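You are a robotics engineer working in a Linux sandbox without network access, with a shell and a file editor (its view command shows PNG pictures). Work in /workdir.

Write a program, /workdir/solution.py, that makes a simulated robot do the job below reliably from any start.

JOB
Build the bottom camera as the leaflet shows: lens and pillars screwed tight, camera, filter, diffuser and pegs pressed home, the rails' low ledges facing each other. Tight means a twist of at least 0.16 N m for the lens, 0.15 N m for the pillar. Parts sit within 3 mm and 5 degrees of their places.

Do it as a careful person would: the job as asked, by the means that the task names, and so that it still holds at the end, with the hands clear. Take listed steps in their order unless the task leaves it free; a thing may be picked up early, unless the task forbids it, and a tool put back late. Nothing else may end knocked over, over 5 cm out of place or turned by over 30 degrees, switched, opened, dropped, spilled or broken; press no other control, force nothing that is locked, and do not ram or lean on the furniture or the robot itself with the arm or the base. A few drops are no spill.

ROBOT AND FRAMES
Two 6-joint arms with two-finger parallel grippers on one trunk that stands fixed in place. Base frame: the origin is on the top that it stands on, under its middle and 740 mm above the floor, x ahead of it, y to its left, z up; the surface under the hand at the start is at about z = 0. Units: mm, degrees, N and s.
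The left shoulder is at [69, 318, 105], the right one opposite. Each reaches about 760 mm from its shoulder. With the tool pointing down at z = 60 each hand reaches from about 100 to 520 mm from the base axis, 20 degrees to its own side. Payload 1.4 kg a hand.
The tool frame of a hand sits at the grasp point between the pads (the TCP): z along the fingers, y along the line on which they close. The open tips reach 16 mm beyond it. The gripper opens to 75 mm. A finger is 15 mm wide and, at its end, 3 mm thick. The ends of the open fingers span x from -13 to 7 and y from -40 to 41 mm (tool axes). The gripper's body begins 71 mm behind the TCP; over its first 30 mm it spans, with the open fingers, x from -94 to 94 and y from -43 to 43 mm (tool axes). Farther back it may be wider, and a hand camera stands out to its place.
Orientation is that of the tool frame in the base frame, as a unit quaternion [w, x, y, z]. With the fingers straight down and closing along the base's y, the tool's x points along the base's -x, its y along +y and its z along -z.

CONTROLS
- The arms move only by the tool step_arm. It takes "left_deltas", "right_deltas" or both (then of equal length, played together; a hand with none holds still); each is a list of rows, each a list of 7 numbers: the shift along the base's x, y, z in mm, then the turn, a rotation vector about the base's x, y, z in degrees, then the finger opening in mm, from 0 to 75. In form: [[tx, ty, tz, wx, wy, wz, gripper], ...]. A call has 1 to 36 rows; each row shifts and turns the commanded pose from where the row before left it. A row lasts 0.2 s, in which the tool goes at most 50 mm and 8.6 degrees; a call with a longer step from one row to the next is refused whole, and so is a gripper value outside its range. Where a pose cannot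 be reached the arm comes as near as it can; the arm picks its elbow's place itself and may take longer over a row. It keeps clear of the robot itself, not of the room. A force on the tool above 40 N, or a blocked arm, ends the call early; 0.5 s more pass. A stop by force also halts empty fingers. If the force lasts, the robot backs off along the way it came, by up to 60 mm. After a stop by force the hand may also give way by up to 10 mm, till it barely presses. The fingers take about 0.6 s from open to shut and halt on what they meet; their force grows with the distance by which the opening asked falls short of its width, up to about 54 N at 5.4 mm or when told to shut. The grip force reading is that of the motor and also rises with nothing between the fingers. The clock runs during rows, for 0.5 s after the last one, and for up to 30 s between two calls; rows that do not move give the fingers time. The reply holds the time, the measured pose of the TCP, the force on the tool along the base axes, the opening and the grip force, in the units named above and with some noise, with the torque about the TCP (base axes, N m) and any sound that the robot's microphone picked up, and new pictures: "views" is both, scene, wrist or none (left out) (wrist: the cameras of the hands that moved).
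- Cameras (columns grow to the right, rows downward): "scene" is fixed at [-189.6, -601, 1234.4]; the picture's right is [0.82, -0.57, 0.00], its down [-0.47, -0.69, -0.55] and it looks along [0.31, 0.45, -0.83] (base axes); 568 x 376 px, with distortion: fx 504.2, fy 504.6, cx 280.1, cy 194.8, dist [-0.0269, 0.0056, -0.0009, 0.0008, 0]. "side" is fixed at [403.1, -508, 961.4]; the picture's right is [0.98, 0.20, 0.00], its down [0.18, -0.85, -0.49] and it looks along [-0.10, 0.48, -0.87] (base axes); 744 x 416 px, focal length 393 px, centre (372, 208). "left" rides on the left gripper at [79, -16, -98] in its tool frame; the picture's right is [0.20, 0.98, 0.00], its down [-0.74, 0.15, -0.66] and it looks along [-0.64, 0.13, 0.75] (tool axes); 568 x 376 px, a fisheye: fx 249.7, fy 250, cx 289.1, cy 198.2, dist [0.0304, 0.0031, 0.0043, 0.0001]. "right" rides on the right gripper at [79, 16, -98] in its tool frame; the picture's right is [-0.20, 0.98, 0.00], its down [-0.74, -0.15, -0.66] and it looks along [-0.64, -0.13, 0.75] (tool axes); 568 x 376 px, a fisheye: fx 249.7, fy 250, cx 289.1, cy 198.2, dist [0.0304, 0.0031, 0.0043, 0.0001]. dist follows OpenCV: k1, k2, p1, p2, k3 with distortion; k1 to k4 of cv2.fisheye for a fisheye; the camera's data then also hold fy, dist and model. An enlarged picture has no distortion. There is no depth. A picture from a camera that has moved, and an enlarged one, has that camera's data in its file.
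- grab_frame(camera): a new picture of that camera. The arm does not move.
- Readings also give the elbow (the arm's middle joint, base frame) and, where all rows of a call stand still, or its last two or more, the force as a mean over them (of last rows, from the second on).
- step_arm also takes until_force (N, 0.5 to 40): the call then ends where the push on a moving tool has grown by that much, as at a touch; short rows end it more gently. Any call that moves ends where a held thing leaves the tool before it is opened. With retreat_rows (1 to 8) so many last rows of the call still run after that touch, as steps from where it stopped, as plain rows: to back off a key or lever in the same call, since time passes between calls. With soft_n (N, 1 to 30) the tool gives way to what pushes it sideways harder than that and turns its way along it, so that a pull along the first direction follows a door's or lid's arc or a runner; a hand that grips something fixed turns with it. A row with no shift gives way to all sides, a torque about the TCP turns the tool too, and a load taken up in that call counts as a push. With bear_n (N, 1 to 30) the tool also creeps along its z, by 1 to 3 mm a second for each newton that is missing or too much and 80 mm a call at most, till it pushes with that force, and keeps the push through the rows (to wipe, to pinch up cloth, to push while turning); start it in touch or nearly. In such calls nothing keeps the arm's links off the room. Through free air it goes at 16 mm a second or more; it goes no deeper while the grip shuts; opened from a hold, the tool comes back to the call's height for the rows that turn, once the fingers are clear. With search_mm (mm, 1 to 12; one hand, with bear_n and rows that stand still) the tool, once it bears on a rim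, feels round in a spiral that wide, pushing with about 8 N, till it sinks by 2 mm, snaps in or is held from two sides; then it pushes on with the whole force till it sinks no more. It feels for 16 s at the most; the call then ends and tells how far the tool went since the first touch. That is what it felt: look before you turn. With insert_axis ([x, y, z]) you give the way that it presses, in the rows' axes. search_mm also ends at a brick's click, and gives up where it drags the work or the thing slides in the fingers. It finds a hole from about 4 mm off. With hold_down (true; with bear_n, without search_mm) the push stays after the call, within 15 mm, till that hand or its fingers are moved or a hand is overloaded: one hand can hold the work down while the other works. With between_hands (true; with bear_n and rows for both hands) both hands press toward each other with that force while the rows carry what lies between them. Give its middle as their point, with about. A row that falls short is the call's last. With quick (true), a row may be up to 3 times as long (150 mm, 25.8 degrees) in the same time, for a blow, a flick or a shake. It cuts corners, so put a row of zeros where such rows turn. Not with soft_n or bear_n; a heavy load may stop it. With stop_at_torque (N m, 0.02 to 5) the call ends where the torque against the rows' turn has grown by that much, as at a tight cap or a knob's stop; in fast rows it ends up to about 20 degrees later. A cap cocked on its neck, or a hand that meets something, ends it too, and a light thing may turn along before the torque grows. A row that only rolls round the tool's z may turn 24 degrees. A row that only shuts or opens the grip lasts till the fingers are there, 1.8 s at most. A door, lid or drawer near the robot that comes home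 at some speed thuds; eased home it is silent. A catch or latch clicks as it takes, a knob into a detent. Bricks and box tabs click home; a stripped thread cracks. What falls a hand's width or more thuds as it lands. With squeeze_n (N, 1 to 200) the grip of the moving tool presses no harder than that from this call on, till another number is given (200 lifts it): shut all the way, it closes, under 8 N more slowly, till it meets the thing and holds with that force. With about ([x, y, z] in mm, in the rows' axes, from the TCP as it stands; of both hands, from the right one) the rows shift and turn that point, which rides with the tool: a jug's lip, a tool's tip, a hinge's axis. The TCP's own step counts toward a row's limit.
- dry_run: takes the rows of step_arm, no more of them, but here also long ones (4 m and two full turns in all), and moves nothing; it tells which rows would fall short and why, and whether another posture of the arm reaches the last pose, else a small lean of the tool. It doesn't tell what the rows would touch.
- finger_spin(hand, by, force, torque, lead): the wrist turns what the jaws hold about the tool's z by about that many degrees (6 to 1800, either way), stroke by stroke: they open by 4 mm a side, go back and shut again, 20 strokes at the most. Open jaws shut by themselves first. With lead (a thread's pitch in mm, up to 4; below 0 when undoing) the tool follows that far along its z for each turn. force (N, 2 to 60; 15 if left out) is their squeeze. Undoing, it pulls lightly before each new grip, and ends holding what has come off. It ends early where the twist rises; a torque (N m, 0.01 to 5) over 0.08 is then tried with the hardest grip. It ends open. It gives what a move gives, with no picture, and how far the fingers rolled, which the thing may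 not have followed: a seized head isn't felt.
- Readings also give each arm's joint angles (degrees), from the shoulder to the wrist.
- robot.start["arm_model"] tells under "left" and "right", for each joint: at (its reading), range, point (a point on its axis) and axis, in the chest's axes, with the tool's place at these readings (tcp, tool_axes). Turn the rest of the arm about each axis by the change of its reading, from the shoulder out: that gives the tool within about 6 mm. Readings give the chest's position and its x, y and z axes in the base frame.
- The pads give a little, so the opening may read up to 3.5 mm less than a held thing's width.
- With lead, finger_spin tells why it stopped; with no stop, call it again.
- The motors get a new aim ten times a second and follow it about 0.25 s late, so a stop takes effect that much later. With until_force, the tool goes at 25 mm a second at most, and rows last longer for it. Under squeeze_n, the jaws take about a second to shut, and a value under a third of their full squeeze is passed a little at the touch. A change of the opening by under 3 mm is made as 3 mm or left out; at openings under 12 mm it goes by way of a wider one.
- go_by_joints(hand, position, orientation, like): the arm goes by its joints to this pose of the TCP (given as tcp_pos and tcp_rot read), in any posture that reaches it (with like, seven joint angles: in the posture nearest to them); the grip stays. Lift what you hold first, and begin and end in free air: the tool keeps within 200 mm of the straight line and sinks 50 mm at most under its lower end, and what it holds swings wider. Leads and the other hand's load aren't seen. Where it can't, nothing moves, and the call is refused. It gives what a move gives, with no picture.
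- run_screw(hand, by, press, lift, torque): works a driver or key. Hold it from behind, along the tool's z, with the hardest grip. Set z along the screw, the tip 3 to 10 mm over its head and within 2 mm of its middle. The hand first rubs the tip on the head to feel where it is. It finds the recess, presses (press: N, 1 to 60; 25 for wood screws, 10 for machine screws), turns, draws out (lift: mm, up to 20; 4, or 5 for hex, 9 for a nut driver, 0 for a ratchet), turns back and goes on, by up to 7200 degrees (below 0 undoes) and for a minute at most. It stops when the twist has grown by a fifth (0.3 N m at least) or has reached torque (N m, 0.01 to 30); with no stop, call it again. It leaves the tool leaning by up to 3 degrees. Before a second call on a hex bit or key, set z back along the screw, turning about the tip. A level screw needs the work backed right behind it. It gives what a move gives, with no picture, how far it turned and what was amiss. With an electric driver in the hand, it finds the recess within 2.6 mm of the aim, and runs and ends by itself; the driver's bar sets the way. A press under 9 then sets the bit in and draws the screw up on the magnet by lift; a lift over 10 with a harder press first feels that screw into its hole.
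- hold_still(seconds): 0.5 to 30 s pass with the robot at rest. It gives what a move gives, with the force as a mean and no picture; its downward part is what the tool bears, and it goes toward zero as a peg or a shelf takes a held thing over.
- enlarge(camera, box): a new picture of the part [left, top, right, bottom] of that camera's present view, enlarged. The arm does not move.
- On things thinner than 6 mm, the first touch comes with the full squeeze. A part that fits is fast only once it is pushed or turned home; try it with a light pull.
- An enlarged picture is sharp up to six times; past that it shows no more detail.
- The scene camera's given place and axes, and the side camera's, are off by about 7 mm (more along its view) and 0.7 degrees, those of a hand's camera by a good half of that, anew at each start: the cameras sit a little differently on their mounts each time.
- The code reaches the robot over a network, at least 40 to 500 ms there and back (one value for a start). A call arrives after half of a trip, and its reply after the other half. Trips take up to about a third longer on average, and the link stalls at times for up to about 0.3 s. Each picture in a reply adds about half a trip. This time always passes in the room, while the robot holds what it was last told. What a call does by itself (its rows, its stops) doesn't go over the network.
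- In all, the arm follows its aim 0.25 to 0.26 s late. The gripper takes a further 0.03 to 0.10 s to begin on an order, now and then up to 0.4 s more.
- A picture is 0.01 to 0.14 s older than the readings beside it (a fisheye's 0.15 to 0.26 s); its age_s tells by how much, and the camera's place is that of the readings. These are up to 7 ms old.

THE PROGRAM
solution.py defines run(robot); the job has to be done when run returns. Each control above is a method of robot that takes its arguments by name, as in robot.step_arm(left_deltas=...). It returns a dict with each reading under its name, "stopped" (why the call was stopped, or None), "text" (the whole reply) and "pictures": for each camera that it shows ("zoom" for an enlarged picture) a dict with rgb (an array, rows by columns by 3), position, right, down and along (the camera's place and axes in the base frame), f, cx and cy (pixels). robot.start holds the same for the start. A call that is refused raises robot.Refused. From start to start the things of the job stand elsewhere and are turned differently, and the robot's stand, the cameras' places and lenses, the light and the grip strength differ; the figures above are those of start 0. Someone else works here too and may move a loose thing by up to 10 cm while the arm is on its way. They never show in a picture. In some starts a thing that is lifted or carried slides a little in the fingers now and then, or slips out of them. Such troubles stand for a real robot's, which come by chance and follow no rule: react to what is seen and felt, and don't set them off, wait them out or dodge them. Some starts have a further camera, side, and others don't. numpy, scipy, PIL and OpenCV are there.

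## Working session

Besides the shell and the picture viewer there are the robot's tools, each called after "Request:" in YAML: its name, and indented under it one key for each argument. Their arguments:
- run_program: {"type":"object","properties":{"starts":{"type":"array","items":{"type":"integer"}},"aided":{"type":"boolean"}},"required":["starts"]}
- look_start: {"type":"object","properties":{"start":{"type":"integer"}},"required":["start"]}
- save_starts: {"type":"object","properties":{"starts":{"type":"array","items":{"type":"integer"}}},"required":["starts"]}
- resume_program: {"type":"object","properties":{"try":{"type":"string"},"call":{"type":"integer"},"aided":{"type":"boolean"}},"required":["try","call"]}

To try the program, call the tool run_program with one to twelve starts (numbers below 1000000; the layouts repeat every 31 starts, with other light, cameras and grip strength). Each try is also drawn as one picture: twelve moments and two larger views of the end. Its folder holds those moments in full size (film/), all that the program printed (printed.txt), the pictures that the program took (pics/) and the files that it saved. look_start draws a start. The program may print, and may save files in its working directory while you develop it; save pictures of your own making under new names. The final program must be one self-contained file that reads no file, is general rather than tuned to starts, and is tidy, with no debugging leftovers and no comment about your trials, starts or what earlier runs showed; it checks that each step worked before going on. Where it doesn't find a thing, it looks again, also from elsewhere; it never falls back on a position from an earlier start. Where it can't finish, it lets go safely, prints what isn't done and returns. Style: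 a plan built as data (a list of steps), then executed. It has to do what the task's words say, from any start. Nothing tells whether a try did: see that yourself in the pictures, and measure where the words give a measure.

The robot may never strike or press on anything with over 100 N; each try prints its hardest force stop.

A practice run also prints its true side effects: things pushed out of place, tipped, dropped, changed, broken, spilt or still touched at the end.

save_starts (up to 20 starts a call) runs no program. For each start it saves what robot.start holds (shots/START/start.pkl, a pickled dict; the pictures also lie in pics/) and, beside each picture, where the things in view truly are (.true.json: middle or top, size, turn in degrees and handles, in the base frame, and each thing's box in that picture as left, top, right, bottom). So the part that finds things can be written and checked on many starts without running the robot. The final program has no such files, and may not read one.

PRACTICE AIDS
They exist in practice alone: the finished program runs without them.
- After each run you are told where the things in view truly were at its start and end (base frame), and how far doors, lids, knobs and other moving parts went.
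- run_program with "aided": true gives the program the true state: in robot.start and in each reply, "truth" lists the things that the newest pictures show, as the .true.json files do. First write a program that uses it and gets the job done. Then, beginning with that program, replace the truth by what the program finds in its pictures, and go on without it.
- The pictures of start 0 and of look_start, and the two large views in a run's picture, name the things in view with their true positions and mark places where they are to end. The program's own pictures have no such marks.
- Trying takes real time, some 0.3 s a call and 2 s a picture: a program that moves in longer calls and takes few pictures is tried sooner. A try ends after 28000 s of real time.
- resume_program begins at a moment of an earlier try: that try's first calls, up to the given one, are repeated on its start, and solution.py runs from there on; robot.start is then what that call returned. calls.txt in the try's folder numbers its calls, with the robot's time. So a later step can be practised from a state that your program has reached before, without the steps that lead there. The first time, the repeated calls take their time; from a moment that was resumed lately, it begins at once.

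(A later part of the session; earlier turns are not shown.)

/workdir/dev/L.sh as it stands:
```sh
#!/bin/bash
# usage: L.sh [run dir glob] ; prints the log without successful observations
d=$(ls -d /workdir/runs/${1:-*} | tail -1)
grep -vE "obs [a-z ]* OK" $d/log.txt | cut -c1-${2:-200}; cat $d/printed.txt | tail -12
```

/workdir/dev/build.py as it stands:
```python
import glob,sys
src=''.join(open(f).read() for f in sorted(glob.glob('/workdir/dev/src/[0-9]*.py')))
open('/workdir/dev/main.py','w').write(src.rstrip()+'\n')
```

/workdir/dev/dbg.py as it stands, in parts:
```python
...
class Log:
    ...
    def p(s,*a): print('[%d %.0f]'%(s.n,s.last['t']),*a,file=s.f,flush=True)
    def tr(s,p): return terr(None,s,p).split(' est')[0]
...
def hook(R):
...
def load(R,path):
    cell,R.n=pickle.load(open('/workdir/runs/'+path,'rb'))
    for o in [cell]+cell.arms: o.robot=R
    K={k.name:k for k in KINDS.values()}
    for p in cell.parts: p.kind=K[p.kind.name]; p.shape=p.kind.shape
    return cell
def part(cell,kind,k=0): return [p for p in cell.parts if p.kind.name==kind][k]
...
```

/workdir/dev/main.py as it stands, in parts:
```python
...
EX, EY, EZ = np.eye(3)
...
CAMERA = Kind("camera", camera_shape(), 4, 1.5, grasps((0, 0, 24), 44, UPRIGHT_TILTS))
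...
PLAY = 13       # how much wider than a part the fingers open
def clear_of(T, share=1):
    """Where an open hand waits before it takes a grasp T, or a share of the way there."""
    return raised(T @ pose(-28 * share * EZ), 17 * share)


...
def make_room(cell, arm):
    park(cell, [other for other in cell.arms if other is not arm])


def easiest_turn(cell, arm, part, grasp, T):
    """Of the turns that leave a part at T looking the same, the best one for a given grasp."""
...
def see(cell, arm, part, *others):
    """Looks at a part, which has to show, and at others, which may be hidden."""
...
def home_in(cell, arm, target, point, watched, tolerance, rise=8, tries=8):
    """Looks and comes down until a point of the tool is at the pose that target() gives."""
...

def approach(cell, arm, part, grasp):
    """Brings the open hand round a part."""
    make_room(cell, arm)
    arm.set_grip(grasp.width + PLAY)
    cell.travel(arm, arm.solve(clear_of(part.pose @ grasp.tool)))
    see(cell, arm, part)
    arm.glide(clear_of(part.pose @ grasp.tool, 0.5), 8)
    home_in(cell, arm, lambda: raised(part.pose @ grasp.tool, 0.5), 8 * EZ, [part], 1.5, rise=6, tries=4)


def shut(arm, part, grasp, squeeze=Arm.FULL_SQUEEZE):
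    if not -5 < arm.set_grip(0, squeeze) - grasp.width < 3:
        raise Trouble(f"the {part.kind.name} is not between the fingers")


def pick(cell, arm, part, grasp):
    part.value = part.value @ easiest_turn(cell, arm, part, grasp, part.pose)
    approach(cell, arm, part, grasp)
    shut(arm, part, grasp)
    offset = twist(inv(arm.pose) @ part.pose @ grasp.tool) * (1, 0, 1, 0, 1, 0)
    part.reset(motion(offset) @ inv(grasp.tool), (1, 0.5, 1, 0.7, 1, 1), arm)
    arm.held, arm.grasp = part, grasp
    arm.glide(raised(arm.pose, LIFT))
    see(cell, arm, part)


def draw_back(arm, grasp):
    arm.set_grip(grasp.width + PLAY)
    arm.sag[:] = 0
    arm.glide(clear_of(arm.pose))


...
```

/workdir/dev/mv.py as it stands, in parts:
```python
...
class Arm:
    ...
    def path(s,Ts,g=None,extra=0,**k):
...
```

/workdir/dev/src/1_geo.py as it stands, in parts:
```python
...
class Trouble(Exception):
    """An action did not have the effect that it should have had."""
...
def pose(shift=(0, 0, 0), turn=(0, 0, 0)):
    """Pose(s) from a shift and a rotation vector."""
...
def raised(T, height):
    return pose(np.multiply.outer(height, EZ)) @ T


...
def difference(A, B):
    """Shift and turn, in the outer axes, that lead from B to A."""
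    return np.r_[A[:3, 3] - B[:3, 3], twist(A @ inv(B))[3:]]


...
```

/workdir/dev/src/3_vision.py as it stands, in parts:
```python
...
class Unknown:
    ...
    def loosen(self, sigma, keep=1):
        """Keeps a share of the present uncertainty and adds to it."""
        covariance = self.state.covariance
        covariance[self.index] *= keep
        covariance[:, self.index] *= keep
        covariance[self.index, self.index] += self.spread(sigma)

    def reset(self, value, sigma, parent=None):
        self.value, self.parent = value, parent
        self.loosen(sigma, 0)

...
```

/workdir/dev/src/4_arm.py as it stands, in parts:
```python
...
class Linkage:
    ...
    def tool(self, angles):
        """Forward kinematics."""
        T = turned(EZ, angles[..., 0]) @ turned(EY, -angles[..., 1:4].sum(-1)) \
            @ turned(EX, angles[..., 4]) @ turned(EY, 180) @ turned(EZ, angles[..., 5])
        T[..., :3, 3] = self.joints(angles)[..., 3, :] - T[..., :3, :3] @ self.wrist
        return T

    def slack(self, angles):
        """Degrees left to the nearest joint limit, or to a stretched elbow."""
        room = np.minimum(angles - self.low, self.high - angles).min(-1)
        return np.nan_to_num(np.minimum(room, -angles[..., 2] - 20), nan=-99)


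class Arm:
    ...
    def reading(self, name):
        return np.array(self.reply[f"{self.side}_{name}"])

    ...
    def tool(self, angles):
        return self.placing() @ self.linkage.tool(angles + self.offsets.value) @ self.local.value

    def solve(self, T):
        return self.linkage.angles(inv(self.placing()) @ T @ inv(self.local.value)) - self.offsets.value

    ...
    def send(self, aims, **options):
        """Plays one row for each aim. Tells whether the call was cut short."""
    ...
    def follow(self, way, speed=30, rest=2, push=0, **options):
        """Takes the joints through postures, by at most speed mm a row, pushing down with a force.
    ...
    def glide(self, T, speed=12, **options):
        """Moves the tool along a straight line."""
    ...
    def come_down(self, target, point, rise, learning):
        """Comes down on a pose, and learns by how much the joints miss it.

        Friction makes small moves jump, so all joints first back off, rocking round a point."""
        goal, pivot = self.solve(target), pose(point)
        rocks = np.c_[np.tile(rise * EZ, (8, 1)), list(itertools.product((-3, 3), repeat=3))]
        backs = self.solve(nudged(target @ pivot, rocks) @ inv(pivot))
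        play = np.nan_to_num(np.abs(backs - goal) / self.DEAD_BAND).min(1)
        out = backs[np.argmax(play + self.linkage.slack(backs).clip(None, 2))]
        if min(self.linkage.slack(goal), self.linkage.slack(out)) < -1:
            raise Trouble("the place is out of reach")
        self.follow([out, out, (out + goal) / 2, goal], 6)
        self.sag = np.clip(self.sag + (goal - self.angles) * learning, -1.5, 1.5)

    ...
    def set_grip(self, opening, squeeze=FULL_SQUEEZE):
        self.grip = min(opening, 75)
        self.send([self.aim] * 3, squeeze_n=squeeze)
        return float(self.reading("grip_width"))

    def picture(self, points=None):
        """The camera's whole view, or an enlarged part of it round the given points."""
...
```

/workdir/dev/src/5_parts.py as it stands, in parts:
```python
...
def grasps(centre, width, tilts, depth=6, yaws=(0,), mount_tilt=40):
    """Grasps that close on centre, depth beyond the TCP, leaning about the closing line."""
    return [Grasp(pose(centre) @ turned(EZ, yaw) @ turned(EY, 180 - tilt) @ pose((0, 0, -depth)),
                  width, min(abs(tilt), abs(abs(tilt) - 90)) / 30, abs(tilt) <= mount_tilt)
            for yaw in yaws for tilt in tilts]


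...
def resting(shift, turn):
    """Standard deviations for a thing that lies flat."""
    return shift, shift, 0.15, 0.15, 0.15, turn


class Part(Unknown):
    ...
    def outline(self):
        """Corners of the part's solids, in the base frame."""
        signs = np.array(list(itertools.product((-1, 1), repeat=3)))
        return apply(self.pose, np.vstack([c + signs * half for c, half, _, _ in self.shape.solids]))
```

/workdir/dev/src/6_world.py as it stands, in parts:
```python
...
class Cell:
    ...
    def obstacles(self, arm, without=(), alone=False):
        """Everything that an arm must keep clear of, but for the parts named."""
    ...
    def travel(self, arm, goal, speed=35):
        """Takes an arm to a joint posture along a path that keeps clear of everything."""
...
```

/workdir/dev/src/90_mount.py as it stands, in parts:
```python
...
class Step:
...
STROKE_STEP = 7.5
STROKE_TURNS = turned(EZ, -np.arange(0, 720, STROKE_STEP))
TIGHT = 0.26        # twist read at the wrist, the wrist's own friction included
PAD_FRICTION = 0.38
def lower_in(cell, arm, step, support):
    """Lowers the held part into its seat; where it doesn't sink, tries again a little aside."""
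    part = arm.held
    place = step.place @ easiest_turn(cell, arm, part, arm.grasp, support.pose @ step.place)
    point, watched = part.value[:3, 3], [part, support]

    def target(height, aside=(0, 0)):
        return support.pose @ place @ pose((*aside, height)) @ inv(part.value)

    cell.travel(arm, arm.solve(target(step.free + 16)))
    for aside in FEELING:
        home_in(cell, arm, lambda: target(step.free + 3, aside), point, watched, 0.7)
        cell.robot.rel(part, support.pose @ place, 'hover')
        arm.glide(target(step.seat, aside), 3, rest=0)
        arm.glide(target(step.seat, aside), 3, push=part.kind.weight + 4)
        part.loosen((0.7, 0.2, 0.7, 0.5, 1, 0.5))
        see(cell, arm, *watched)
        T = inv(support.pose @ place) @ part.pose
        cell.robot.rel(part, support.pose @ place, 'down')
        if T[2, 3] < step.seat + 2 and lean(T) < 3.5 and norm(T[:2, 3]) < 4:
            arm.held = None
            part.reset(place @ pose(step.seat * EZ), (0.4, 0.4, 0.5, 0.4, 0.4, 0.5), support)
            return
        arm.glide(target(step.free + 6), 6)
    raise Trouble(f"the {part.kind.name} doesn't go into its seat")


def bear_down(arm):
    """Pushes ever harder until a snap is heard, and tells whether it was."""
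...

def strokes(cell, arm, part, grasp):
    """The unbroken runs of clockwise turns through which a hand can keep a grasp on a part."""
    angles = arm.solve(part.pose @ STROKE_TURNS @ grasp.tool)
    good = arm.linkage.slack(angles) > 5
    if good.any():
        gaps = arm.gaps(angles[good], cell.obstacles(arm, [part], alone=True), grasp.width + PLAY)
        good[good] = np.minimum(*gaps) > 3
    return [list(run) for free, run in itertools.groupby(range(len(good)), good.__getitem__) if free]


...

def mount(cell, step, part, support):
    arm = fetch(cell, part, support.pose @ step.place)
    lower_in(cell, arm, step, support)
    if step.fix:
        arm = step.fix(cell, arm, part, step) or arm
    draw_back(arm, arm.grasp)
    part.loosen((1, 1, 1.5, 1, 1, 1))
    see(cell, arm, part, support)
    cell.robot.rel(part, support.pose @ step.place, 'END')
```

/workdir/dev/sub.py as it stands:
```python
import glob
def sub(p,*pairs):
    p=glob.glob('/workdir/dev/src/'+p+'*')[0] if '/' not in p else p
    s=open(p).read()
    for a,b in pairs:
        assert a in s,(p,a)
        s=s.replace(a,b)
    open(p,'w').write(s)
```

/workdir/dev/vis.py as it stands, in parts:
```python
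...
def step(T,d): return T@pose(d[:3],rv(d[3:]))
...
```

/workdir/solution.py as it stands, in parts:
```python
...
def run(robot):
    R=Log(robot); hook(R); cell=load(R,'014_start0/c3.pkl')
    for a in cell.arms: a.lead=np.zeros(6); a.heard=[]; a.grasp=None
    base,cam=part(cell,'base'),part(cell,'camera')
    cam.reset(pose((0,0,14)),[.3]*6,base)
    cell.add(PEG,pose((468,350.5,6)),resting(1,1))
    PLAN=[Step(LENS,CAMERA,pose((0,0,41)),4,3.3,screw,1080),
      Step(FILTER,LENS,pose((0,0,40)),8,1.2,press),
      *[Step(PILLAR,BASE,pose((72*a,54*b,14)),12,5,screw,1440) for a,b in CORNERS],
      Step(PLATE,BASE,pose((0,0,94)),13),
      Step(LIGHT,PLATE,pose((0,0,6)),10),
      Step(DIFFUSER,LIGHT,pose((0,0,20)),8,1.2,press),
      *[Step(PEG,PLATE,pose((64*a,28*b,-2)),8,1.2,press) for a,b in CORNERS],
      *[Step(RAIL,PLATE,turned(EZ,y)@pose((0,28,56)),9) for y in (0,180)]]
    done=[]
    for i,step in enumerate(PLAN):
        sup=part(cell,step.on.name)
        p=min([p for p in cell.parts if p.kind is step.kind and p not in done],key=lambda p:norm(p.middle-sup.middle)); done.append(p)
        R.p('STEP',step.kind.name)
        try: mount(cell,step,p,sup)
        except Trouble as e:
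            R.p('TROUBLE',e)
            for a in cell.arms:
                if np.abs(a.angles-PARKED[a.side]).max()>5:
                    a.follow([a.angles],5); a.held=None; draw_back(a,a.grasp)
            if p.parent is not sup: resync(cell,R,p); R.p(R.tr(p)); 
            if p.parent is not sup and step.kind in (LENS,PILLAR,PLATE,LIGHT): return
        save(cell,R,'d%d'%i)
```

View /workdir/pics/m.png

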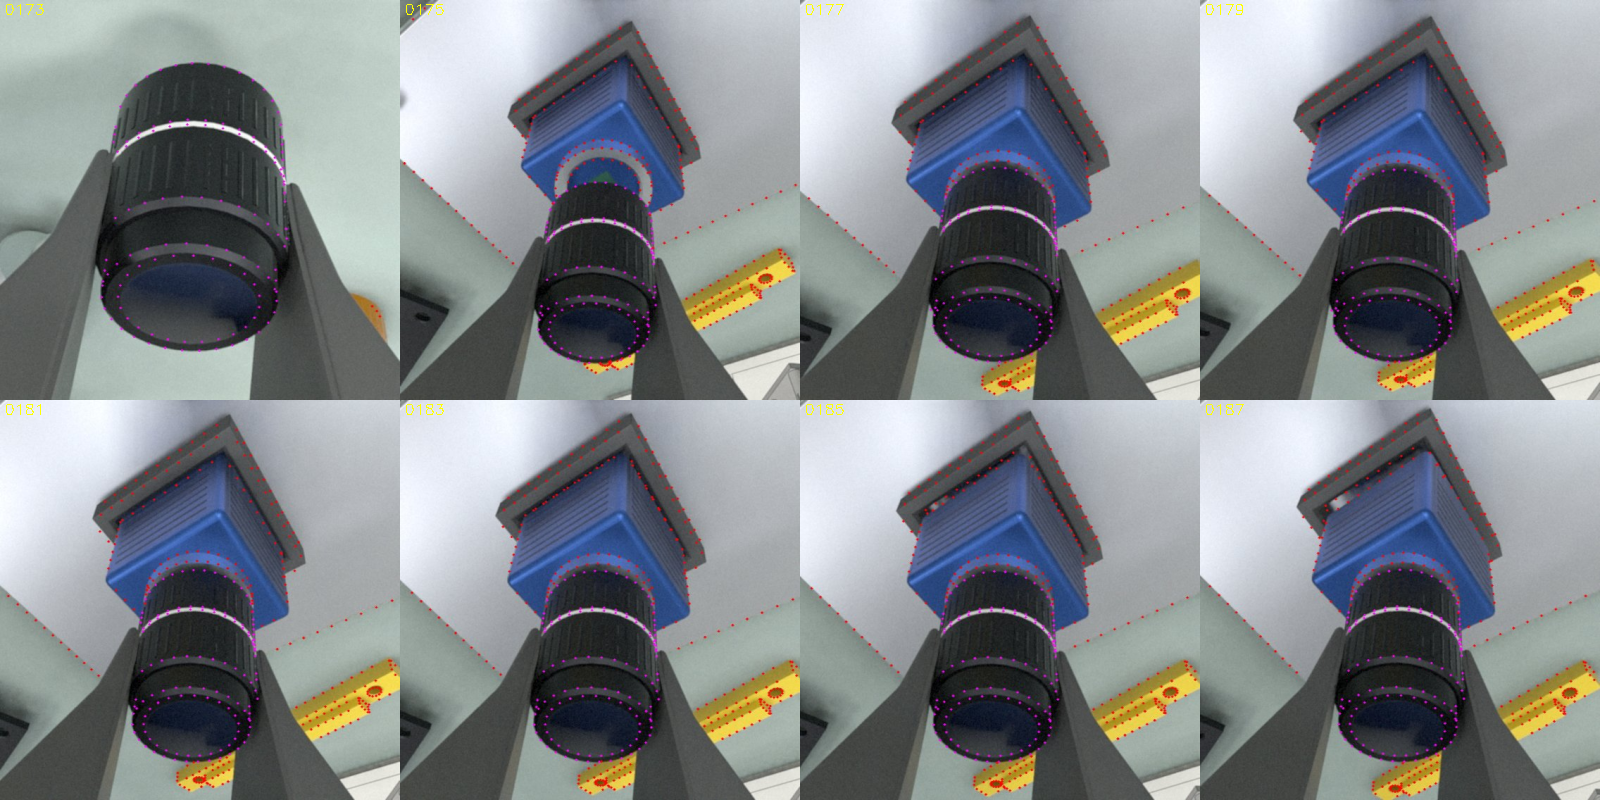

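```bash
cd /workdir/dev; python - <<'E'
from sub import sub
import re
s=open('src/90_mount.py').read()
a=s.index('def strokes('); b=s.index('def mount(')
s=s[:a]+'''def arcs(cell, arm, part, grasp):
    """The unbroken runs of clockwise turns through which a hand can keep a grasp on a part."""
    angles = arm.solve(part.pose @ STROKE_TURNS @ grasp.tool)
    good = arm.linkage.slack(angles) > 5
    if good.any():
        gaps = arm.gaps(angles[good], cell.obstacles(arm, [part], alone=True), grasp.width + PLAY)
        good[good] = np.minimum(*gaps) > 3
    return [list(run) for free, run in itertools.groupby(range(len(good)), good.__getitem__) if free]


def sweep(arm, part, turns, **options):
    """Takes the hand round a part's axis."""
    arm.follow(arm.solve(part.pose @ STROKE_TURNS[turns] @ arm.grasp.tool), 45, **options)


def stroke(arm, part, arc, torque):
    """Turns a part with a grip that slips at about a torque; returns the twist felt at the end."""
    shut(arm, part, arm.grasp, 1000 * torque / PAD_FRICTION / arm.grasp.width)
    sweep(arm, part, arc, rest=3, push=3)
    felt = arm.reading("wrist_torque")[2]
    arm.robot.p('   STROKE', len(arc), felt, arm.reading('force'), arm.heard)
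    if arm.heard[-1:] == ["pop"]:
        felt = 0
        arm.set_grip(0)
        bear_down(arm)
    arm.set_grip(arm.grasp.width + PLAY)
    return felt


def screw(cell, arm, part, step):
    """Turns a part home, stroke by stroke, and returns the arm that did it."""
    choices = [(hand, grasp, arc) for hand in cell.arms for grasp in part.kind.grasps if grasp.mounts
               for arc in arcs(cell, hand, part, grasp)]
    if not choices:
        raise Trouble(f"the {part.kind.name} can't be turned")
    hand, grasp, arc = max(choices, key=lambda choice: len(choice[2]) - 5 * choice[1].cost
                           + 4 * (choice[0] is arm) + 3 * (choice[1] is arm.grasp))
    middle, torque, turned_by = len(arc) // 2, 0.32, 0
    if arm.heard[-1:] == ["pop"]:
        bear_down(arm)
    if hand is arm and grasp is arm.grasp:
        arm.set_grip(grasp.width + PLAY)
        at = norm(arm.solve(part.pose @ STROKE_TURNS[arc] @ grasp.tool) - arm.angles, axis=1).argmin()
    else:
        draw_back(arm)
        arm, at = hand, middle
        approach(cell, arm, part, grasp, STROKE_TURNS[arc[at]])
    while turned_by < 1.8 * step.thread:
        sweep(arm, part, arc[at::-1], rest=1)
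        home_in(cell, arm, lambda: part.pose @ STROKE_TURNS[arc[0]] @ grasp.tool, 8 * EZ,
                [part, part.parent], 1.5, rise=5, tries=3)
        cell.robot.p('   ', turned_by, cell.robot.tr(part), cell.robot.tr(part.parent))
        felt, at = stroke(arm, part, arc, torque), len(arc) - 1
        turned_by += at * STROKE_STEP
        part.value[2, 3] = step.place[2, 3] + step.seat * max(0, 1 - turned_by / step.thread)
        part.loosen((0, 0, 0.5, 0, 0, 0))
        if turned_by > step.thread:
            if felt > TIGHT:
                sweep(arm, part, arc[middle:][::-1])
                return arm
            torque *= 1.1
    raise Trouble(f"the {part.kind.name} doesn't get tight")


'''+s[b:]
s=s.replace('draw_back(arm, arm.grasp)','draw_back(arm)').replace('step.free + 3, aside','step.free + 6, aside').replace('target(step.free + 6), 6','target(step.free + 9), 6').replace('step.free + 16','step.free + 18')
open('src/90_mount.py','w').write(s)
sub('8_hand',('draw_back(arm, arm.grasp)','draw_back(arm)'),
('''def draw_back(arm, grasp):
    arm.set_grip(grasp.width + PLAY)
    arm.sag[:] = 0
    arm.glide(clear_of(arm.pose))
''','''def draw_back(arm):
    """Opens the hand and takes it off what it held, as far as it reaches."""
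    arm.set_grip(arm.grasp.width + PLAY)
    arm.sag[:] = 0
    way = arm.solve(np.array([clear_of(arm.pose, share) for share in np.linspace(0, 1, 6)]))
    arm.follow([arm.angles, *way[arm.linkage.slack(way) > -1]], 12)
'''),
('''def approach(cell, arm, part, grasp):
    """Brings the open hand round a part."""
    make_room(cell, arm)
    arm.set_grip(grasp.width + PLAY)
    cell.travel(arm, arm.solve(clear_of(part.pose @ grasp.tool)))
    see(cell, arm, part)
    arm.glide(clear_of(part.pose @ grasp.tool, 0.5), 8)
    home_in(cell, arm, lambda: raised(part.pose @ grasp.tool, 0.5), 8 * EZ, [part], 1.5, rise=6, tries=4)
''','''def approach(cell, arm, part, grasp, turn):
    """Brings the open hand round a part."""
    arm.grasp, tool = grasp, turn @ grasp.tool
    make_room(cell, arm)
    arm.set_grip(grasp.width + PLAY)
    cell.travel(arm, arm.solve(clear_of(part.pose @ tool)))
    see(cell, arm, part)
    arm.glide(clear_of(part.pose @ tool, 0.5), 8)
    home_in(cell, arm, lambda: raised(part.pose @ tool, 0.5), 8 * EZ, [part], 1.5, rise=6, tries=4)
'''),
('''    part.value = part.value @ easiest_turn(cell, arm, part, grasp, part.pose)
    approach(cell, arm, part, grasp)
''','''    turn = easiest_turn(cell, arm, part, grasp, part.pose)
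    approach(cell, arm, part, grasp, turn)
'''),
('part.pose @ grasp.tool) * (1, 0','part.pose @ turn @ grasp.tool) * (1, 0'),
("    arm.held, arm.grasp = part, grasp\n","    arm.held = part\n"))
sub('4_arm',('''        play = np.nan_to_num(np.abs(backs - goal) / self.DEAD_BAND).min(1)
        out = backs[np.argmax(play + self.linkage.slack(backs).clip(None, 2))]
''','''        rising = np.nan_to_num(self.solve(raised(target, rise)) - goal)
        play = np.nan_to_num(np.abs(backs - goal) / self.DEAD_BAND).min(1)
        against = ((backs - goal) * rising * (np.abs(rising) > 0.1) < 0).sum(1)
        out = backs[np.argmax(play - against + self.linkage.slack(backs).clip(None, 2))]
'''))
sub('/workdir/solution.py',('draw_back(a,a.grasp)','draw_back(a)'))
E
python build.py
```

```text
(no output)
```

Request:
resume_program:
  try: "014_start0"
  call: 116
  aided: true

```text
start 0: the program ran to its end; ended at 958 s after 359 calls; force stops 0; side effects: none; picture: runs/025_start0/film.png
truly, at the start (base frame, mm): camera base middle [321.0, 129.0, 13.0], turned -90.0 degrees; carrier plate middle [341.0, -121.0, 22.0], turned -67.0 degrees; ring light middle [210.0, -368.0, 14.0], turned 118.0 degrees; board rail middle [193.0, 178.0, 8.0], turned -90.0 degrees; board rail middle [459.0, 91.0, 8.0], turned -78.0 degrees; camera middle [274.0, 295.0, 23.0], turned 29.0 degrees; lens middle [226.0, 567.0, 17.0], turned 123.0 degrees; lens filter middle [264.0, 483.0, 6.0], turned 12.0 degrees; pillar middle [265.0, 375.0, 13.0], turned 160.0 degrees; pillar middle [360.0, 367.0, 13.0], turned 99.0 degrees; pillar middle [73.0, 484.0, 13.0], turned -133.0 degrees; pillar middle [442.0, 599.0, 13.0], turned 156.0 degrees; diffuser ring middle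 [559.0, -111.0, 8.0], turned -87.0 degrees; brass peg middle [447.0, 499.0, 40.0], turned -82.0 degrees; brass peg middle [454.0, 450.0, 40.0], turned -82.0 degrees; brass peg middle [461.0, 400.0, 40.0], turned -82.0 degrees
truly, at the end (base frame, mm): camera base middle [321.0, 129.0, 13.0], turned -90.0 degrees; carrier plate middle [341.0, -121.0, 22.0], turned -67.0 degrees; ring light middle [210.0, -368.0, 14.0], turned 118.0 degrees; board rail middle [193.0, 178.0, 8.0], turned -90.0 degrees; board rail middle [459.0, 91.0, 8.0], turned -78.0 degrees; camera middle [321.0, 129.0, 37.0], turned -1.0 degrees; lens middle [321.0, 129.0, 79.0], turned -112.0 degrees; lens filter middle [321.0, 129.0, 101.0], turned -61.0 degrees; pillar middle [300.0, 344.0, 13.0], turned 44.0 degrees; pillar middle [374.0, 57.0, 61.0], turned 135.0 degrees; pillar middle [73.0, 484.0, 13.0], turned -133.0 degrees; pillar middle [442.0, 599.0, 13.0], turned 156.0 degrees; diffuser ring middle [559.0, -111.0, 8.0], turned -87.0 degrees; brass peg middle [447.0, 499.0, 40.0], turned -82.0 degrees; brass peg middle [454.0, 450.0, 40.0], turned -82.0 degrees; brass peg middle [461.0, 400.0, 40.0], turned -82.0 degrees
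```

```bash
cd /workdir; dev/L.sh 025* 170 | grep -vE "obs |miss|ST gripped|CHECK" | sed -E 's/ +/ /g'
```

```text
[116 183] STEP lens
[116 183] ROUTE lens [('left', 18, array([216., -30., 17., -93., 50., 93.])), ('left', 8, array([ 157., 428., 0., -0., -0., -154.])), ('left', 1, array([320., 
[176 291] REL hover [ 0.4 0.19 10.04 0.01 -0.33 -0.2 ] lens [321, 129, 89] yaw -110 tilt 1 z [65, 114]
[178 294] TEXT step_arm heard: pop
[179 294] REL down [ 0.31 -0.01 3.5 -0.19 -0.97 0.08] lens [321, 130, 82] yaw -110 tilt 0 z [58, 107]
[180 297] PUSH 10 [-0.2 -1.2 10.5] [319.72 128.78 95.16] []
[181 298] PUSH 16 [-2.6 -1.3 9.8] [319.39 128.68 95.2 ] []
[182 300] PUSH 22 [-3. -1. 16.9] [319.86 129.27 94.96] []
[183 302] PUSH 27 [ 0.5 -3.3 25.8] [317.97 130.19 93.17] []
[184 303] PUSH 31 [-1.9 0. 23.9] [319.05 129.57 91.46] []
[185 304] PUSH 34 [-2.6 -0.8 26.5] [317.88 130.32 90.15] []
[187 308] TEXT step_arm heard: snap
[205 335] 0 lens [321, 130, 82] yaw -110 tilt 0 z [58, 106] camera [321, 130, 37] yaw 0 tilt 0 z [14, 59]
[207 346] STROKE 32 0.06 [ 2. -2. 3.1] ['snap']
[214 360] 232.5 lens [321, 130, 82] yaw 19 tilt 0 z [58, 106] camera [321, 130, 37] yaw 0 tilt 0 z [14, 59]
[216 370] STROKE 32 0.07 [ 1. -1.1 4. ] ['snap']
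[219 379] 465.0 lens [321, 130, 81] yaw 147 tilt 0 z [57, 105] camera [321, 130, 37] yaw 0 tilt 0 z [14, 59]
[222 390] STROKE 32 0.11 [ 0.3 -2.3 3.3] ['snap']
[225 399] 697.5 lens [321, 130, 81] yaw -85 tilt 0 z [57, 105] camera [321, 130, 37] yaw 0 tilt 0 z [14, 59]
[228 411] STROKE 32 0.1 [ 1.7 -1.9 3.3] ['snap']
[237 428] 930.0 lens [321, 130, 80] yaw 43 tilt 0 z [56, 104] camera [321, 130, 37] yaw 0 tilt 0 z [14, 59]
[240 439] STROKE 32 0.06 [ 0.7 -1.4 4.3] ['snap']
[243 448] 1162.5 lens [321, 130, 80] yaw 171 tilt 0 z [56, 104] camera [321, 130, 37] yaw 0 tilt 0 z [14, 59]
[245 459] TEXT step_arm heard: pop
[245 459] STROKE 32 0.07 [ 2.2 -2.5 4.2] ['snap', 'pop']
[247 462] PUSH 10 [-0.3 -1.8 8.9] [320.98 130.97 89.26] []
[248 464] PUSH 16 [-1.8 1.1 13.5] [319.19 130.7 89.09] []
[249 465] PUSH 22 [-3. 0.2 20.7] [320.65 131.37 88.15] []
[250 467] PUSH 27 [ 0.1 -0.3 20.4] [318.41 131.92 87.26] []
[251 468] PUSH 31 [ 0.9 0.1 23.8] [317.18 132.2 84.21] []
[252 470] PUSH 34 [ 0.7 -2.3 28.3] [317.94 133.87 83.77] []
[254 474] TEXT step_arm heard: snap
[256 482] 1395.0 lens [321, 130, 79] yaw -61 tilt 0 z [55, 103] camera [321, 130, 37] yaw -1 tilt 0 z [14, 59]
[258 492] TEXT step_arm heard: pop
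[258 492] STROKE 32 0.48 [ 2.5 -3.5 3.5] ['snap', 'pop']
[260 496] PUSH 10 [ 2.4 -3.6 11.1] [319.62 130.52 87.91] []
[261 497] PUSH 16 [-2.5 -1.3 15.6] [319.91 130.22 87.62] []
[262 499] PUSH 22 [ 1.7 -4.6 21.8] [317.92 132.32 85.63] []
[263 501] PUSH 27 [-3.1 -1.4 24.3] [318.01 132.23 82.95] []
[264 502] PUSH 31 [ 0. -2.5 24.7] [317.62 132.63 82.95] []
[265 504] PUSH 34 [-0.3 -1.8 28.8] [317.12 133.04 82.65] []
[267 509] TEXT step_arm heard: snap
[273 522] 1627.5 lens [321, 129, 79] yaw -112 tilt 0 z [55, 103] camera [321, 129, 37] yaw -1 tilt 0 z [14, 59]
[275 532] TEXT step_arm heard: pop
[275 532] STROKE 32 0.52 [ 3.1 -3.3 2.2] ['snap', 'pop']
[277 535] PUSH 10 [ 2.3 -3.6 10.5] [323.46 133.24 88.46] []
[278 537] PUSH 16 [-0.8 1. 13.8] [322.2 132.69 87.98] []
[279 539] PUSH 22 [ 3.4 -1.9 21.6] [320.79 134.08 86.05] []
[280 540] PUSH 27 [-0.3 1.1 23.5] [320.5 135.02 82.93] []
[281 542] PUSH 31 [ 0.6 0.1 23.3] [320.31 134.5 82.85] []
[282 543] PUSH 34 [ 1.6 -0.9 26.8] [320.31 134.71 82.76] []
[286 556] 1860.0 lens [321, 129, 79] yaw -112 tilt 0 z [55, 103] camera [321, 129, 37] yaw -1 tilt 0 z [14, 59]
[288 566] STROKE 32 0.57 [ 2.7 -4.1 4.4] []
[293 576] REL END [ 0.04 -0.22 -0.56 -1.03 0.93 45. ] lens [321, 129, 79] yaw -112 tilt 0 z [55, 103]
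[293 576] STEP filter
[293 576] ROUTE filter [('left', 3, array([321., 128., 94., -0., 1., -45.]))] 3.5
[313 612] REL hover [ 0.19 0.63 13.97 0.03 -0.04 -0.02] filter [324, 129, 114] yaw -61 tilt 0 z [108, 120]
[316 616] REL down [-1.96 -0.36 2.85 -0.47 0.78 -0.11] filter [321, 129, 102] yaw -61 tilt 2 z [96, 109]
[317 619] PUSH 10 [ 0.4 -0.3 12.5] [316.68 130.96 114.49] []
[318 621] TEXT step_arm heard: snap
[318 621] PUSH 16 [-1.3 -0.7 19.6] [316.43 131.7 113.33] ['snap']
[322 628] REL END [-0.77 -0.32 1.09 0.23 -0.52 15. ] filter [321, 129, 101] yaw -61 tilt 0 z [95, 107]
[322 628] STEP pillar
[322 628] ROUTE pillar [('left', 13, array([ 202., -105., 0., 0., 0., 106.])), ('left', 3, array([374., 56., 14., 0., -0., -90.]))] 9.9
[379 726] REL hover [ 0.6 -0.36 19.63 -0.14 0.1 0.09] pillar [374, 57, 79] yaw 135 tilt 2 z [33, 126]
[382 731] REL down [-0.18 -0.01 5.42 -0.09 0.98 0.1 ] pillar [374, 57, 66] yaw 135 tilt 0 z [19, 112]
[401 761] 0 pillar [374, 57, 66] yaw 135 tilt 0 z [19, 112] base [321, 129, 13] yaw -90 tilt 0 z [0, 26]
[403 770] STROKE 28 0.07 [-1.7 2.6 0.2] ['snap']
[406 779] 202.5 pillar [374, 57, 65] yaw -67 tilt 0 z [19, 112] base [321, 129, 13] yaw -90 tilt 0 z [0, 26]
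[408 789] STROKE 28 0.05 [ 5.2 -2.3 4.6] ['snap']
[413 800] 405.0 pillar [374, 57, 64] yaw 92 tilt 0 z [18, 111] base [321, 129, 13] yaw -90 tilt 0 z [0, 26]
[415 809] STROKE 28 0.1 [-0.4 1.1 -0.9] ['snap']
[418 817] 607.5 pillar [374, 57, 64] yaw -111 tilt 0 z [17, 110] base [321, 129, 13] yaw -90 tilt 0 z [0, 26]
[420 827] STROKE 28 0.09 [1.6 0. 0.3] ['snap']
[429 843] 810.0 pillar [374, 57, 63] yaw 47 tilt 0 z [16, 109] base [321, 129, 13] yaw -90 tilt 0 z [0, 26]
[431 852] STROKE 28 0.1 [-6. 4.3 0.5] ['snap']
[434 860] 1012.5 pillar [374, 57, 62] yaw -155 tilt 0 z [16, 109] base [321, 129, 13] yaw -90 tilt 0 z [0, 26]
[436 870] STROKE 28 0.06 [ 1.5 -0.4 1.8] ['snap']
[443 884] 1215.0 pillar [374, 57, 62] yaw 4 tilt 0 z [15, 108] base [321, 129, 13] yaw -90 tilt 0 z [0, 26]
[445 893] STROKE 28 0.12 [-2.4 3.1 -0.2] ['snap']
[448 901] 1417.5 pillar [374, 57, 61] yaw 161 tilt 0 z [14, 107] base [321, 129, 13] yaw -90 tilt 0 z [0, 26]
[450 911] STROKE 28 0.42 [ 3. -1.2 3.7] ['snap']
[455 921] REL END [ 0.87 0.24 1.12 0.06 -0.74 45. ] pillar [374, 57, 61] yaw 135 tilt 0 z [14, 107]
[455 921] STEP pillar
[455 921] ROUTE pillar [('left', 11, array([160., -46., 0., 0., 0., -12.])), ('left', 1, array([267., 57., 14., 0., -0., -90.]))] 10.0
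[472 952] TEXT step_arm stopped in row 7 (left hand): the held thing left the tool; the commanded pose is now the measured one
[472 952] TROUBLE the arm was stopped: stopped in row 7 (left hand): the held thing left the tool; the commanded pose is now the measured one
[475 958] pillar [300, 344, 13] yaw 44 tilt 90 z [-3, 29]
```

```bash
cd /workdir; awk -F'[][ ]' '$2>=464' runs/025_start0/log.txt | cut -c1-150 | head -12; sed -n '/^46[7-9] /p;/^47[0-2] /p' runs/025_start0/texts.txt | cut -c1-300; cp solution.py dev/exp25.py; cat > solution.py <<'E'
import sys; sys.path.insert(0,'/workdir/dev')
from dbg import *
def run(robot):
    R=Log(robot); hook(R); cell=load(R,'014_start0/c3.pkl')
    for a in cell.arms: a.lead=np.zeros(6); a.heard=[]; a.grasp=None
    base,cam=part(cell,'base'),part(cell,'camera')
    cam.reset(pose((0,0,14)),[.3]*6,base)
    a=cell.arms[0]; g=CAMERA.grasps[0]
    def load_(w,q):
        T0=a.tool(q); J=np.array([difference(T,T0) for T in a.tool(q+.01*np.eye(6))])/.01   # per deg
        tau=(J[:,:3]@w[:3]/1000+np.radians(J[:,3:])@w[3:])*np.degrees(1)
        d=np.degrees(tau/a.STIFFNESS); d+=np.sign(d)*a.DEAD_BAND*(np.abs(d)>.05)
        aim=a.linkage.tool(np.linspace(a.linkage.angles(a.aim),q+d,5)[1:]); a.send(list(aim)+[aim[-1]]*2)
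    def ramp(name,w,levels,word):
        q=a.angles.copy(); a.heard.clear()
        for l in levels:
            load_(np.array(w,float)*l,q)
            if a.heard: break
        a.picture(cam.outline()); R.p('RAMP',name,l,a.heard,a.reading('force'),a.reading('wrist_torque'),R.tr(cam),R.tr(base))
        a.heard.clear(); load_(np.zeros(6),q); R.p('   relaxed',a.heard)
    def regrip():
        a.heard.clear(); a.set_grip(57); R.p('   opened',a.heard); cam.loosen([.5]*6); base.loosen(resting(1,1))
        home_in(cell,a,lambda:cam.pose@turn@g.tool,8*EZ,[cam,base],.8,rise=5,tries=4); R.p('   ',R.tr(cam)); a.set_grip(0); R.p('   shut',a.heard)
    def press_():
        ramp('down',(0,0,-1,0,0,0),[2,4,7,10,13,16,19,22,25,28],'snap'); regrip()
    turn=easiest_turn(cell,a,cam,g,cam.pose); approach(cell,a,cam,g,turn); regrip()
    ramp('twist',(0,0,0,0,0,-1),np.arange(.1,.75,.07),'pop'); regrip(); press_()
    ramp('tilt',(0,0,0,1,0,0),np.arange(.1,.7,.07),'pop'); regrip(); press_()
    ramp('side',(0,1,0,0,0,0),np.arange(1,9,1),'pop'); regrip(); press_()
    ramp('pull',(0,0,1,0,0,0),np.arange(1,11,1),'pop'); regrip(); press_()
    ramp('tilt y',(0,0,0,0,1,0),np.arange(.1,.7,.07),'pop'); regrip(); press_()
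E
```

```text
[464 939]      obs pillar OK  q0.74 n90 s2 [-0.59 -1.19 -0.33 -0.1  -0.25 -0.63] 0.36s
[464 939]       miss [ 3.94 -0.02  0.93  0.63 -0.25  0.57] sag [ 0.82  0.51  0.9  -1.5   0.    0.54]
[466 942]      obs pillar OK  q0.74 n90 s3 [ 0.68  0.84  1.1  -0.15 -0.39 -0.11] 0.33s
[466 942]       miss [ 2.12 -0.42  1.15  0.75 -0.45  0.1 ] sag [ 0.83  0.36  0.99 -1.5   0.02  0.49]
[468 945]      obs pillar OK  q0.74 n90 s1 [ 0.03 -0.07  0.61 -0.11 -0.27 -0.01] 0.32s
[468 945]       miss [ 3.23  0.86  0.69  0.41 -0.51  0.17] sag [ 0.73  0.48  1.07 -1.5   0.17  0.39]
[471 949]      obs pillar OK  q0.64 n65 s5 [-1.74  0.04 -2.01  0.44  0.68 -0.63] 0.38s
[472 952]    TEXT step_arm stopped in row 7 (left hand): the held thing left the tool; the commanded pose is now the measured one
[472 952] TROUBLE the arm was stopped: stopped in row 7 (left hand): the held thing left the tool; the commanded pose is now the measured one
[475 958] pillar [300, 344, 13] yaw 44 tilt 90 z [-3, 29]
467 step_arm {'left_deltas': (9, [0.8, 1.2, 0.2, -0.2, -0.2, -0.0])} [] ('l', [-54.8, -16.9, 0.0, 159.2, 31.3, 56.5, 109.1], [-1.1, 3.2, 0.4], [-0.06, -0.03, -0.07], 39.1)
468 enlarge {'camera': 'left'} []
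469 step_arm {'left_deltas': (3, [0.0, 0.0, 0.0, 0.0, 0.0, 0.0]), 'squeeze_n': 200} [] ('l', [-54.7, -16.9, 0.0, 159.1, 31.4, 56.6, 109.1], [-1.4, 2.1, -0.4], [-0.02, -0.03, -0.03], 25.1)
470 step_arm {'left_deltas': (6, [5.3, 4.9, 34.6, 0.6, -1.5, -0.1])} [] ('l', [-54.4, -22.5, 0.0, 155.3, 39.9, 57.1, 109.6], [-1.9, 0.4, -3.4], [0.06, -0.07, -0.03], 25.1)
471 enlarge {'camera': 'left'} []
472 step_arm {'left_deltas': (33, [-96.1, -404.4, 15.2, 68.4, -124.4, -165.4])} ['stopped in row 7 (left hand): the held thing left the tool; the commanded pose is now the measured one'] ('l', [-23.4, -20.6, 0.0, 140.5, 35.3, 57.7, 96.9], [-2.8, -0.8, -1.1], [-0.1, 0.06, -0.02], 0.0)
```

Request:
resume_program:
  try: "014_start0"
  call: 116
  aided: true

```text
start 0: the program ran to its end; ended at 448 s after 176 calls; force stops 0; side effects: bc camera is still touched; picture: runs/026_start0/film.png
truly, at the start (base frame, mm): camera base middle [321.0, 129.0, 13.0], turned -90.0 degrees; carrier plate middle [341.0, -121.0, 22.0], turned -67.0 degrees; ring light middle [210.0, -368.0, 14.0], turned 118.0 degrees; board rail middle [193.0, 178.0, 8.0], turned -90.0 degrees; board rail middle [459.0, 91.0, 8.0], turned -78.0 degrees; camera middle [274.0, 295.0, 23.0], turned 29.0 degrees; lens middle [226.0, 567.0, 17.0], turned 123.0 degrees; lens filter middle [264.0, 483.0, 6.0], turned 12.0 degrees; pillar middle [265.0, 375.0, 13.0], turned 160.0 degrees; pillar middle [360.0, 367.0, 13.0], turned 99.0 degrees; pillar middle [73.0, 484.0, 13.0], turned -133.0 degrees; pillar middle [442.0, 599.0, 13.0], turned 156.0 degrees; diffuser ring middle [559.0, -111.0, 8.0], turned -87.0 degrees; brass peg middle [447.0, 499.0, 40.0], turned -82.0 degrees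; brass peg middle [454.0, 450.0, 40.0], turned -82.0 degrees; brass peg middle [461.0, 400.0, 40.0], turned -82.0 degrees
truly, at the end (base frame, mm): camera base middle [321.0, 129.0, 13.0], turned -90.0 degrees; carrier plate middle [341.0, -121.0, 22.0], turned -67.0 degrees; ring light middle [210.0, -368.0, 14.0], turned 118.0 degrees; board rail middle [193.0, 178.0, 8.0], turned -90.0 degrees; board rail middle [459.0, 91.0, 8.0], turned -78.0 degrees; camera middle [321.0, 130.0, 36.0], turned 0.0 degrees; lens middle [226.0, 567.0, 17.0], turned 123.0 degrees; lens filter middle [264.0, 483.0, 6.0], turned 12.0 degrees; pillar middle [265.0, 375.0, 13.0], turned 160.0 degrees; pillar middle [360.0, 367.0, 13.0], turned 99.0 degrees; pillar middle [73.0, 484.0, 13.0], turned -133.0 degrees; pillar middle [442.0, 599.0, 13.0], turned 156.0 degrees; diffuser ring middle [559.0, -111.0, 8.0], turned -87.0 degrees; brass peg middle [447.0, 499.0, 40.0], turned -82.0 degrees; brass peg middle [454.0, 450.0, 40.0], turned -82.0 degrees; brass peg middle [461.0, 400.0, 40.0], turned -82.0 degrees
```

```bash
cd /workdir; dev/L.sh 026* 220 | grep -vE "obs |miss|TEXT" | sed -E 's/ +/ /g'
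```

```text
[126 196] opened []
[135 205] camera [321, 129, 37] yaw 1 tilt 0 z [14, 59]
[136 207] shut []
[147 226] RAMP twist 0.7300000000000001 [] [ 0.3 -1. 0.7] [0.07 0.12 0.7 ] camera [321, 129, 37] yaw 1 tilt 0 z [14, 59] base [321, 129, 13] yaw -90 tilt 0 z [0, 26]
[148 228] relaxed []
[149 229] opened []
[150 229] camera [321, 129, 37] yaw 1 tilt 0 z [14, 59]
[151 231] shut []
[162 250] RAMP down 28 [] [ 0.7 -2. 30.3] [ 0.01 -0.4 0.15] camera [321, 129, 37] yaw 1 tilt 0 z [14, 59] base [321, 129, 13] yaw -90 tilt 0 z [0, 26]
[163 252] relaxed []
[164 253] opened []
[165 253] camera [321, 129, 37] yaw 1 tilt 0 z [14, 59]
[166 255] shut []
[176 272] RAMP tilt 0.66 [] [ 1.9 -2.4 3.4] [-0.09 0.1 -0.08] camera [321, 129, 37] yaw 1 tilt 0 z [14, 59] base [321, 129, 13] yaw -90 tilt 0 z [0, 26]
[177 274] relaxed []
[178 275] opened []
[179 275] camera [321, 129, 37] yaw 1 tilt 0 z [14, 59]
[180 278] shut []
[191 296] RAMP down 28 [] [-0.9 0.2 28.9] [ 0.06 -0.33 0.18] camera [321, 129, 37] yaw 1 tilt 0 z [14, 59] base [321, 129, 13] yaw -90 tilt 0 z [0, 26]
[192 298] relaxed []
[193 300] opened []
[194 300] camera [321, 129, 37] yaw 1 tilt 0 z [14, 59]
[195 302] shut []
[204 316] RAMP side 8 [] [-1. -7.8 2.8] [ 0.26 -0.17 0.01] camera [321, 129, 37] yaw 1 tilt 0 z [14, 59] base [321, 129, 13] yaw -90 tilt 0 z [0, 26]
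[205 318] relaxed []
[206 320] opened []
[207 320] camera [321, 129, 37] yaw 1 tilt 0 z [14, 59]
[208 322] shut []
[219 341] RAMP down 28 [] [ 1.4 -2.6 31.1] [ 0.17 -0.23 0.07] camera [321, 129, 37] yaw 1 tilt 0 z [14, 59] base [321, 129, 13] yaw -90 tilt 0 z [0, 26]
[220 343] relaxed []
[221 344] opened []
[228 352] camera [321, 129, 37] yaw 1 tilt 0 z [14, 59]
[229 354] shut []
[235 363] RAMP pull 5 ['pop'] [ 0.2 0.9 -3.4] [ 0.03 -0.05 -0.02] camera [321, 129, 42] yaw 1 tilt 0 z [19, 64] base [321, 129, 13] yaw -90 tilt 0 z [0, 26]
[236 365] relaxed []
[237 367] opened []
[246 376] camera [321, 129, 38] yaw 0 tilt 0 z [15, 60]
[247 378] shut []
[255 391] RAMP down 19 ['snap'] [ 0.1 -1.3 21. ] [ 0.26 -0.01 0.09] camera [321, 129, 37] yaw 0 tilt 0 z [14, 59] base [321, 129, 13] yaw -90 tilt 0 z [0, 26]
[256 393] relaxed []
[257 395] opened []
[262 400] camera [321, 129, 37] yaw 0 tilt 0 z [14, 59]
[263 402] shut []
[273 418] RAMP tilt y 0.66 [] [-0.2 -0.8 1.7] [ 0.45 -0.17 -0.03] camera [321, 129, 37] yaw 0 tilt 0 z [14, 59] base [321, 129, 13] yaw -90 tilt 0 z [0, 26]
[274 420] relaxed ['pop']
[275 422] opened ['snap']
[276 422] camera [321, 130, 36] yaw 0 tilt 0 z [14, 59]
[277 424] shut ['snap']
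[288 442] RAMP down 28 [] [-0.9 -2.3 29.3] [ 0.19 -0.35 0.16] camera [321, 130, 36] yaw 0 tilt 0 z [14, 59] base [321, 129, 13] yaw -90 tilt 0 z [0, 26]
[289 444] relaxed []
[290 446] opened []
[291 446] camera [321, 130, 36] yaw 0 tilt 0 z [14, 59]
[292 448] shut []
```

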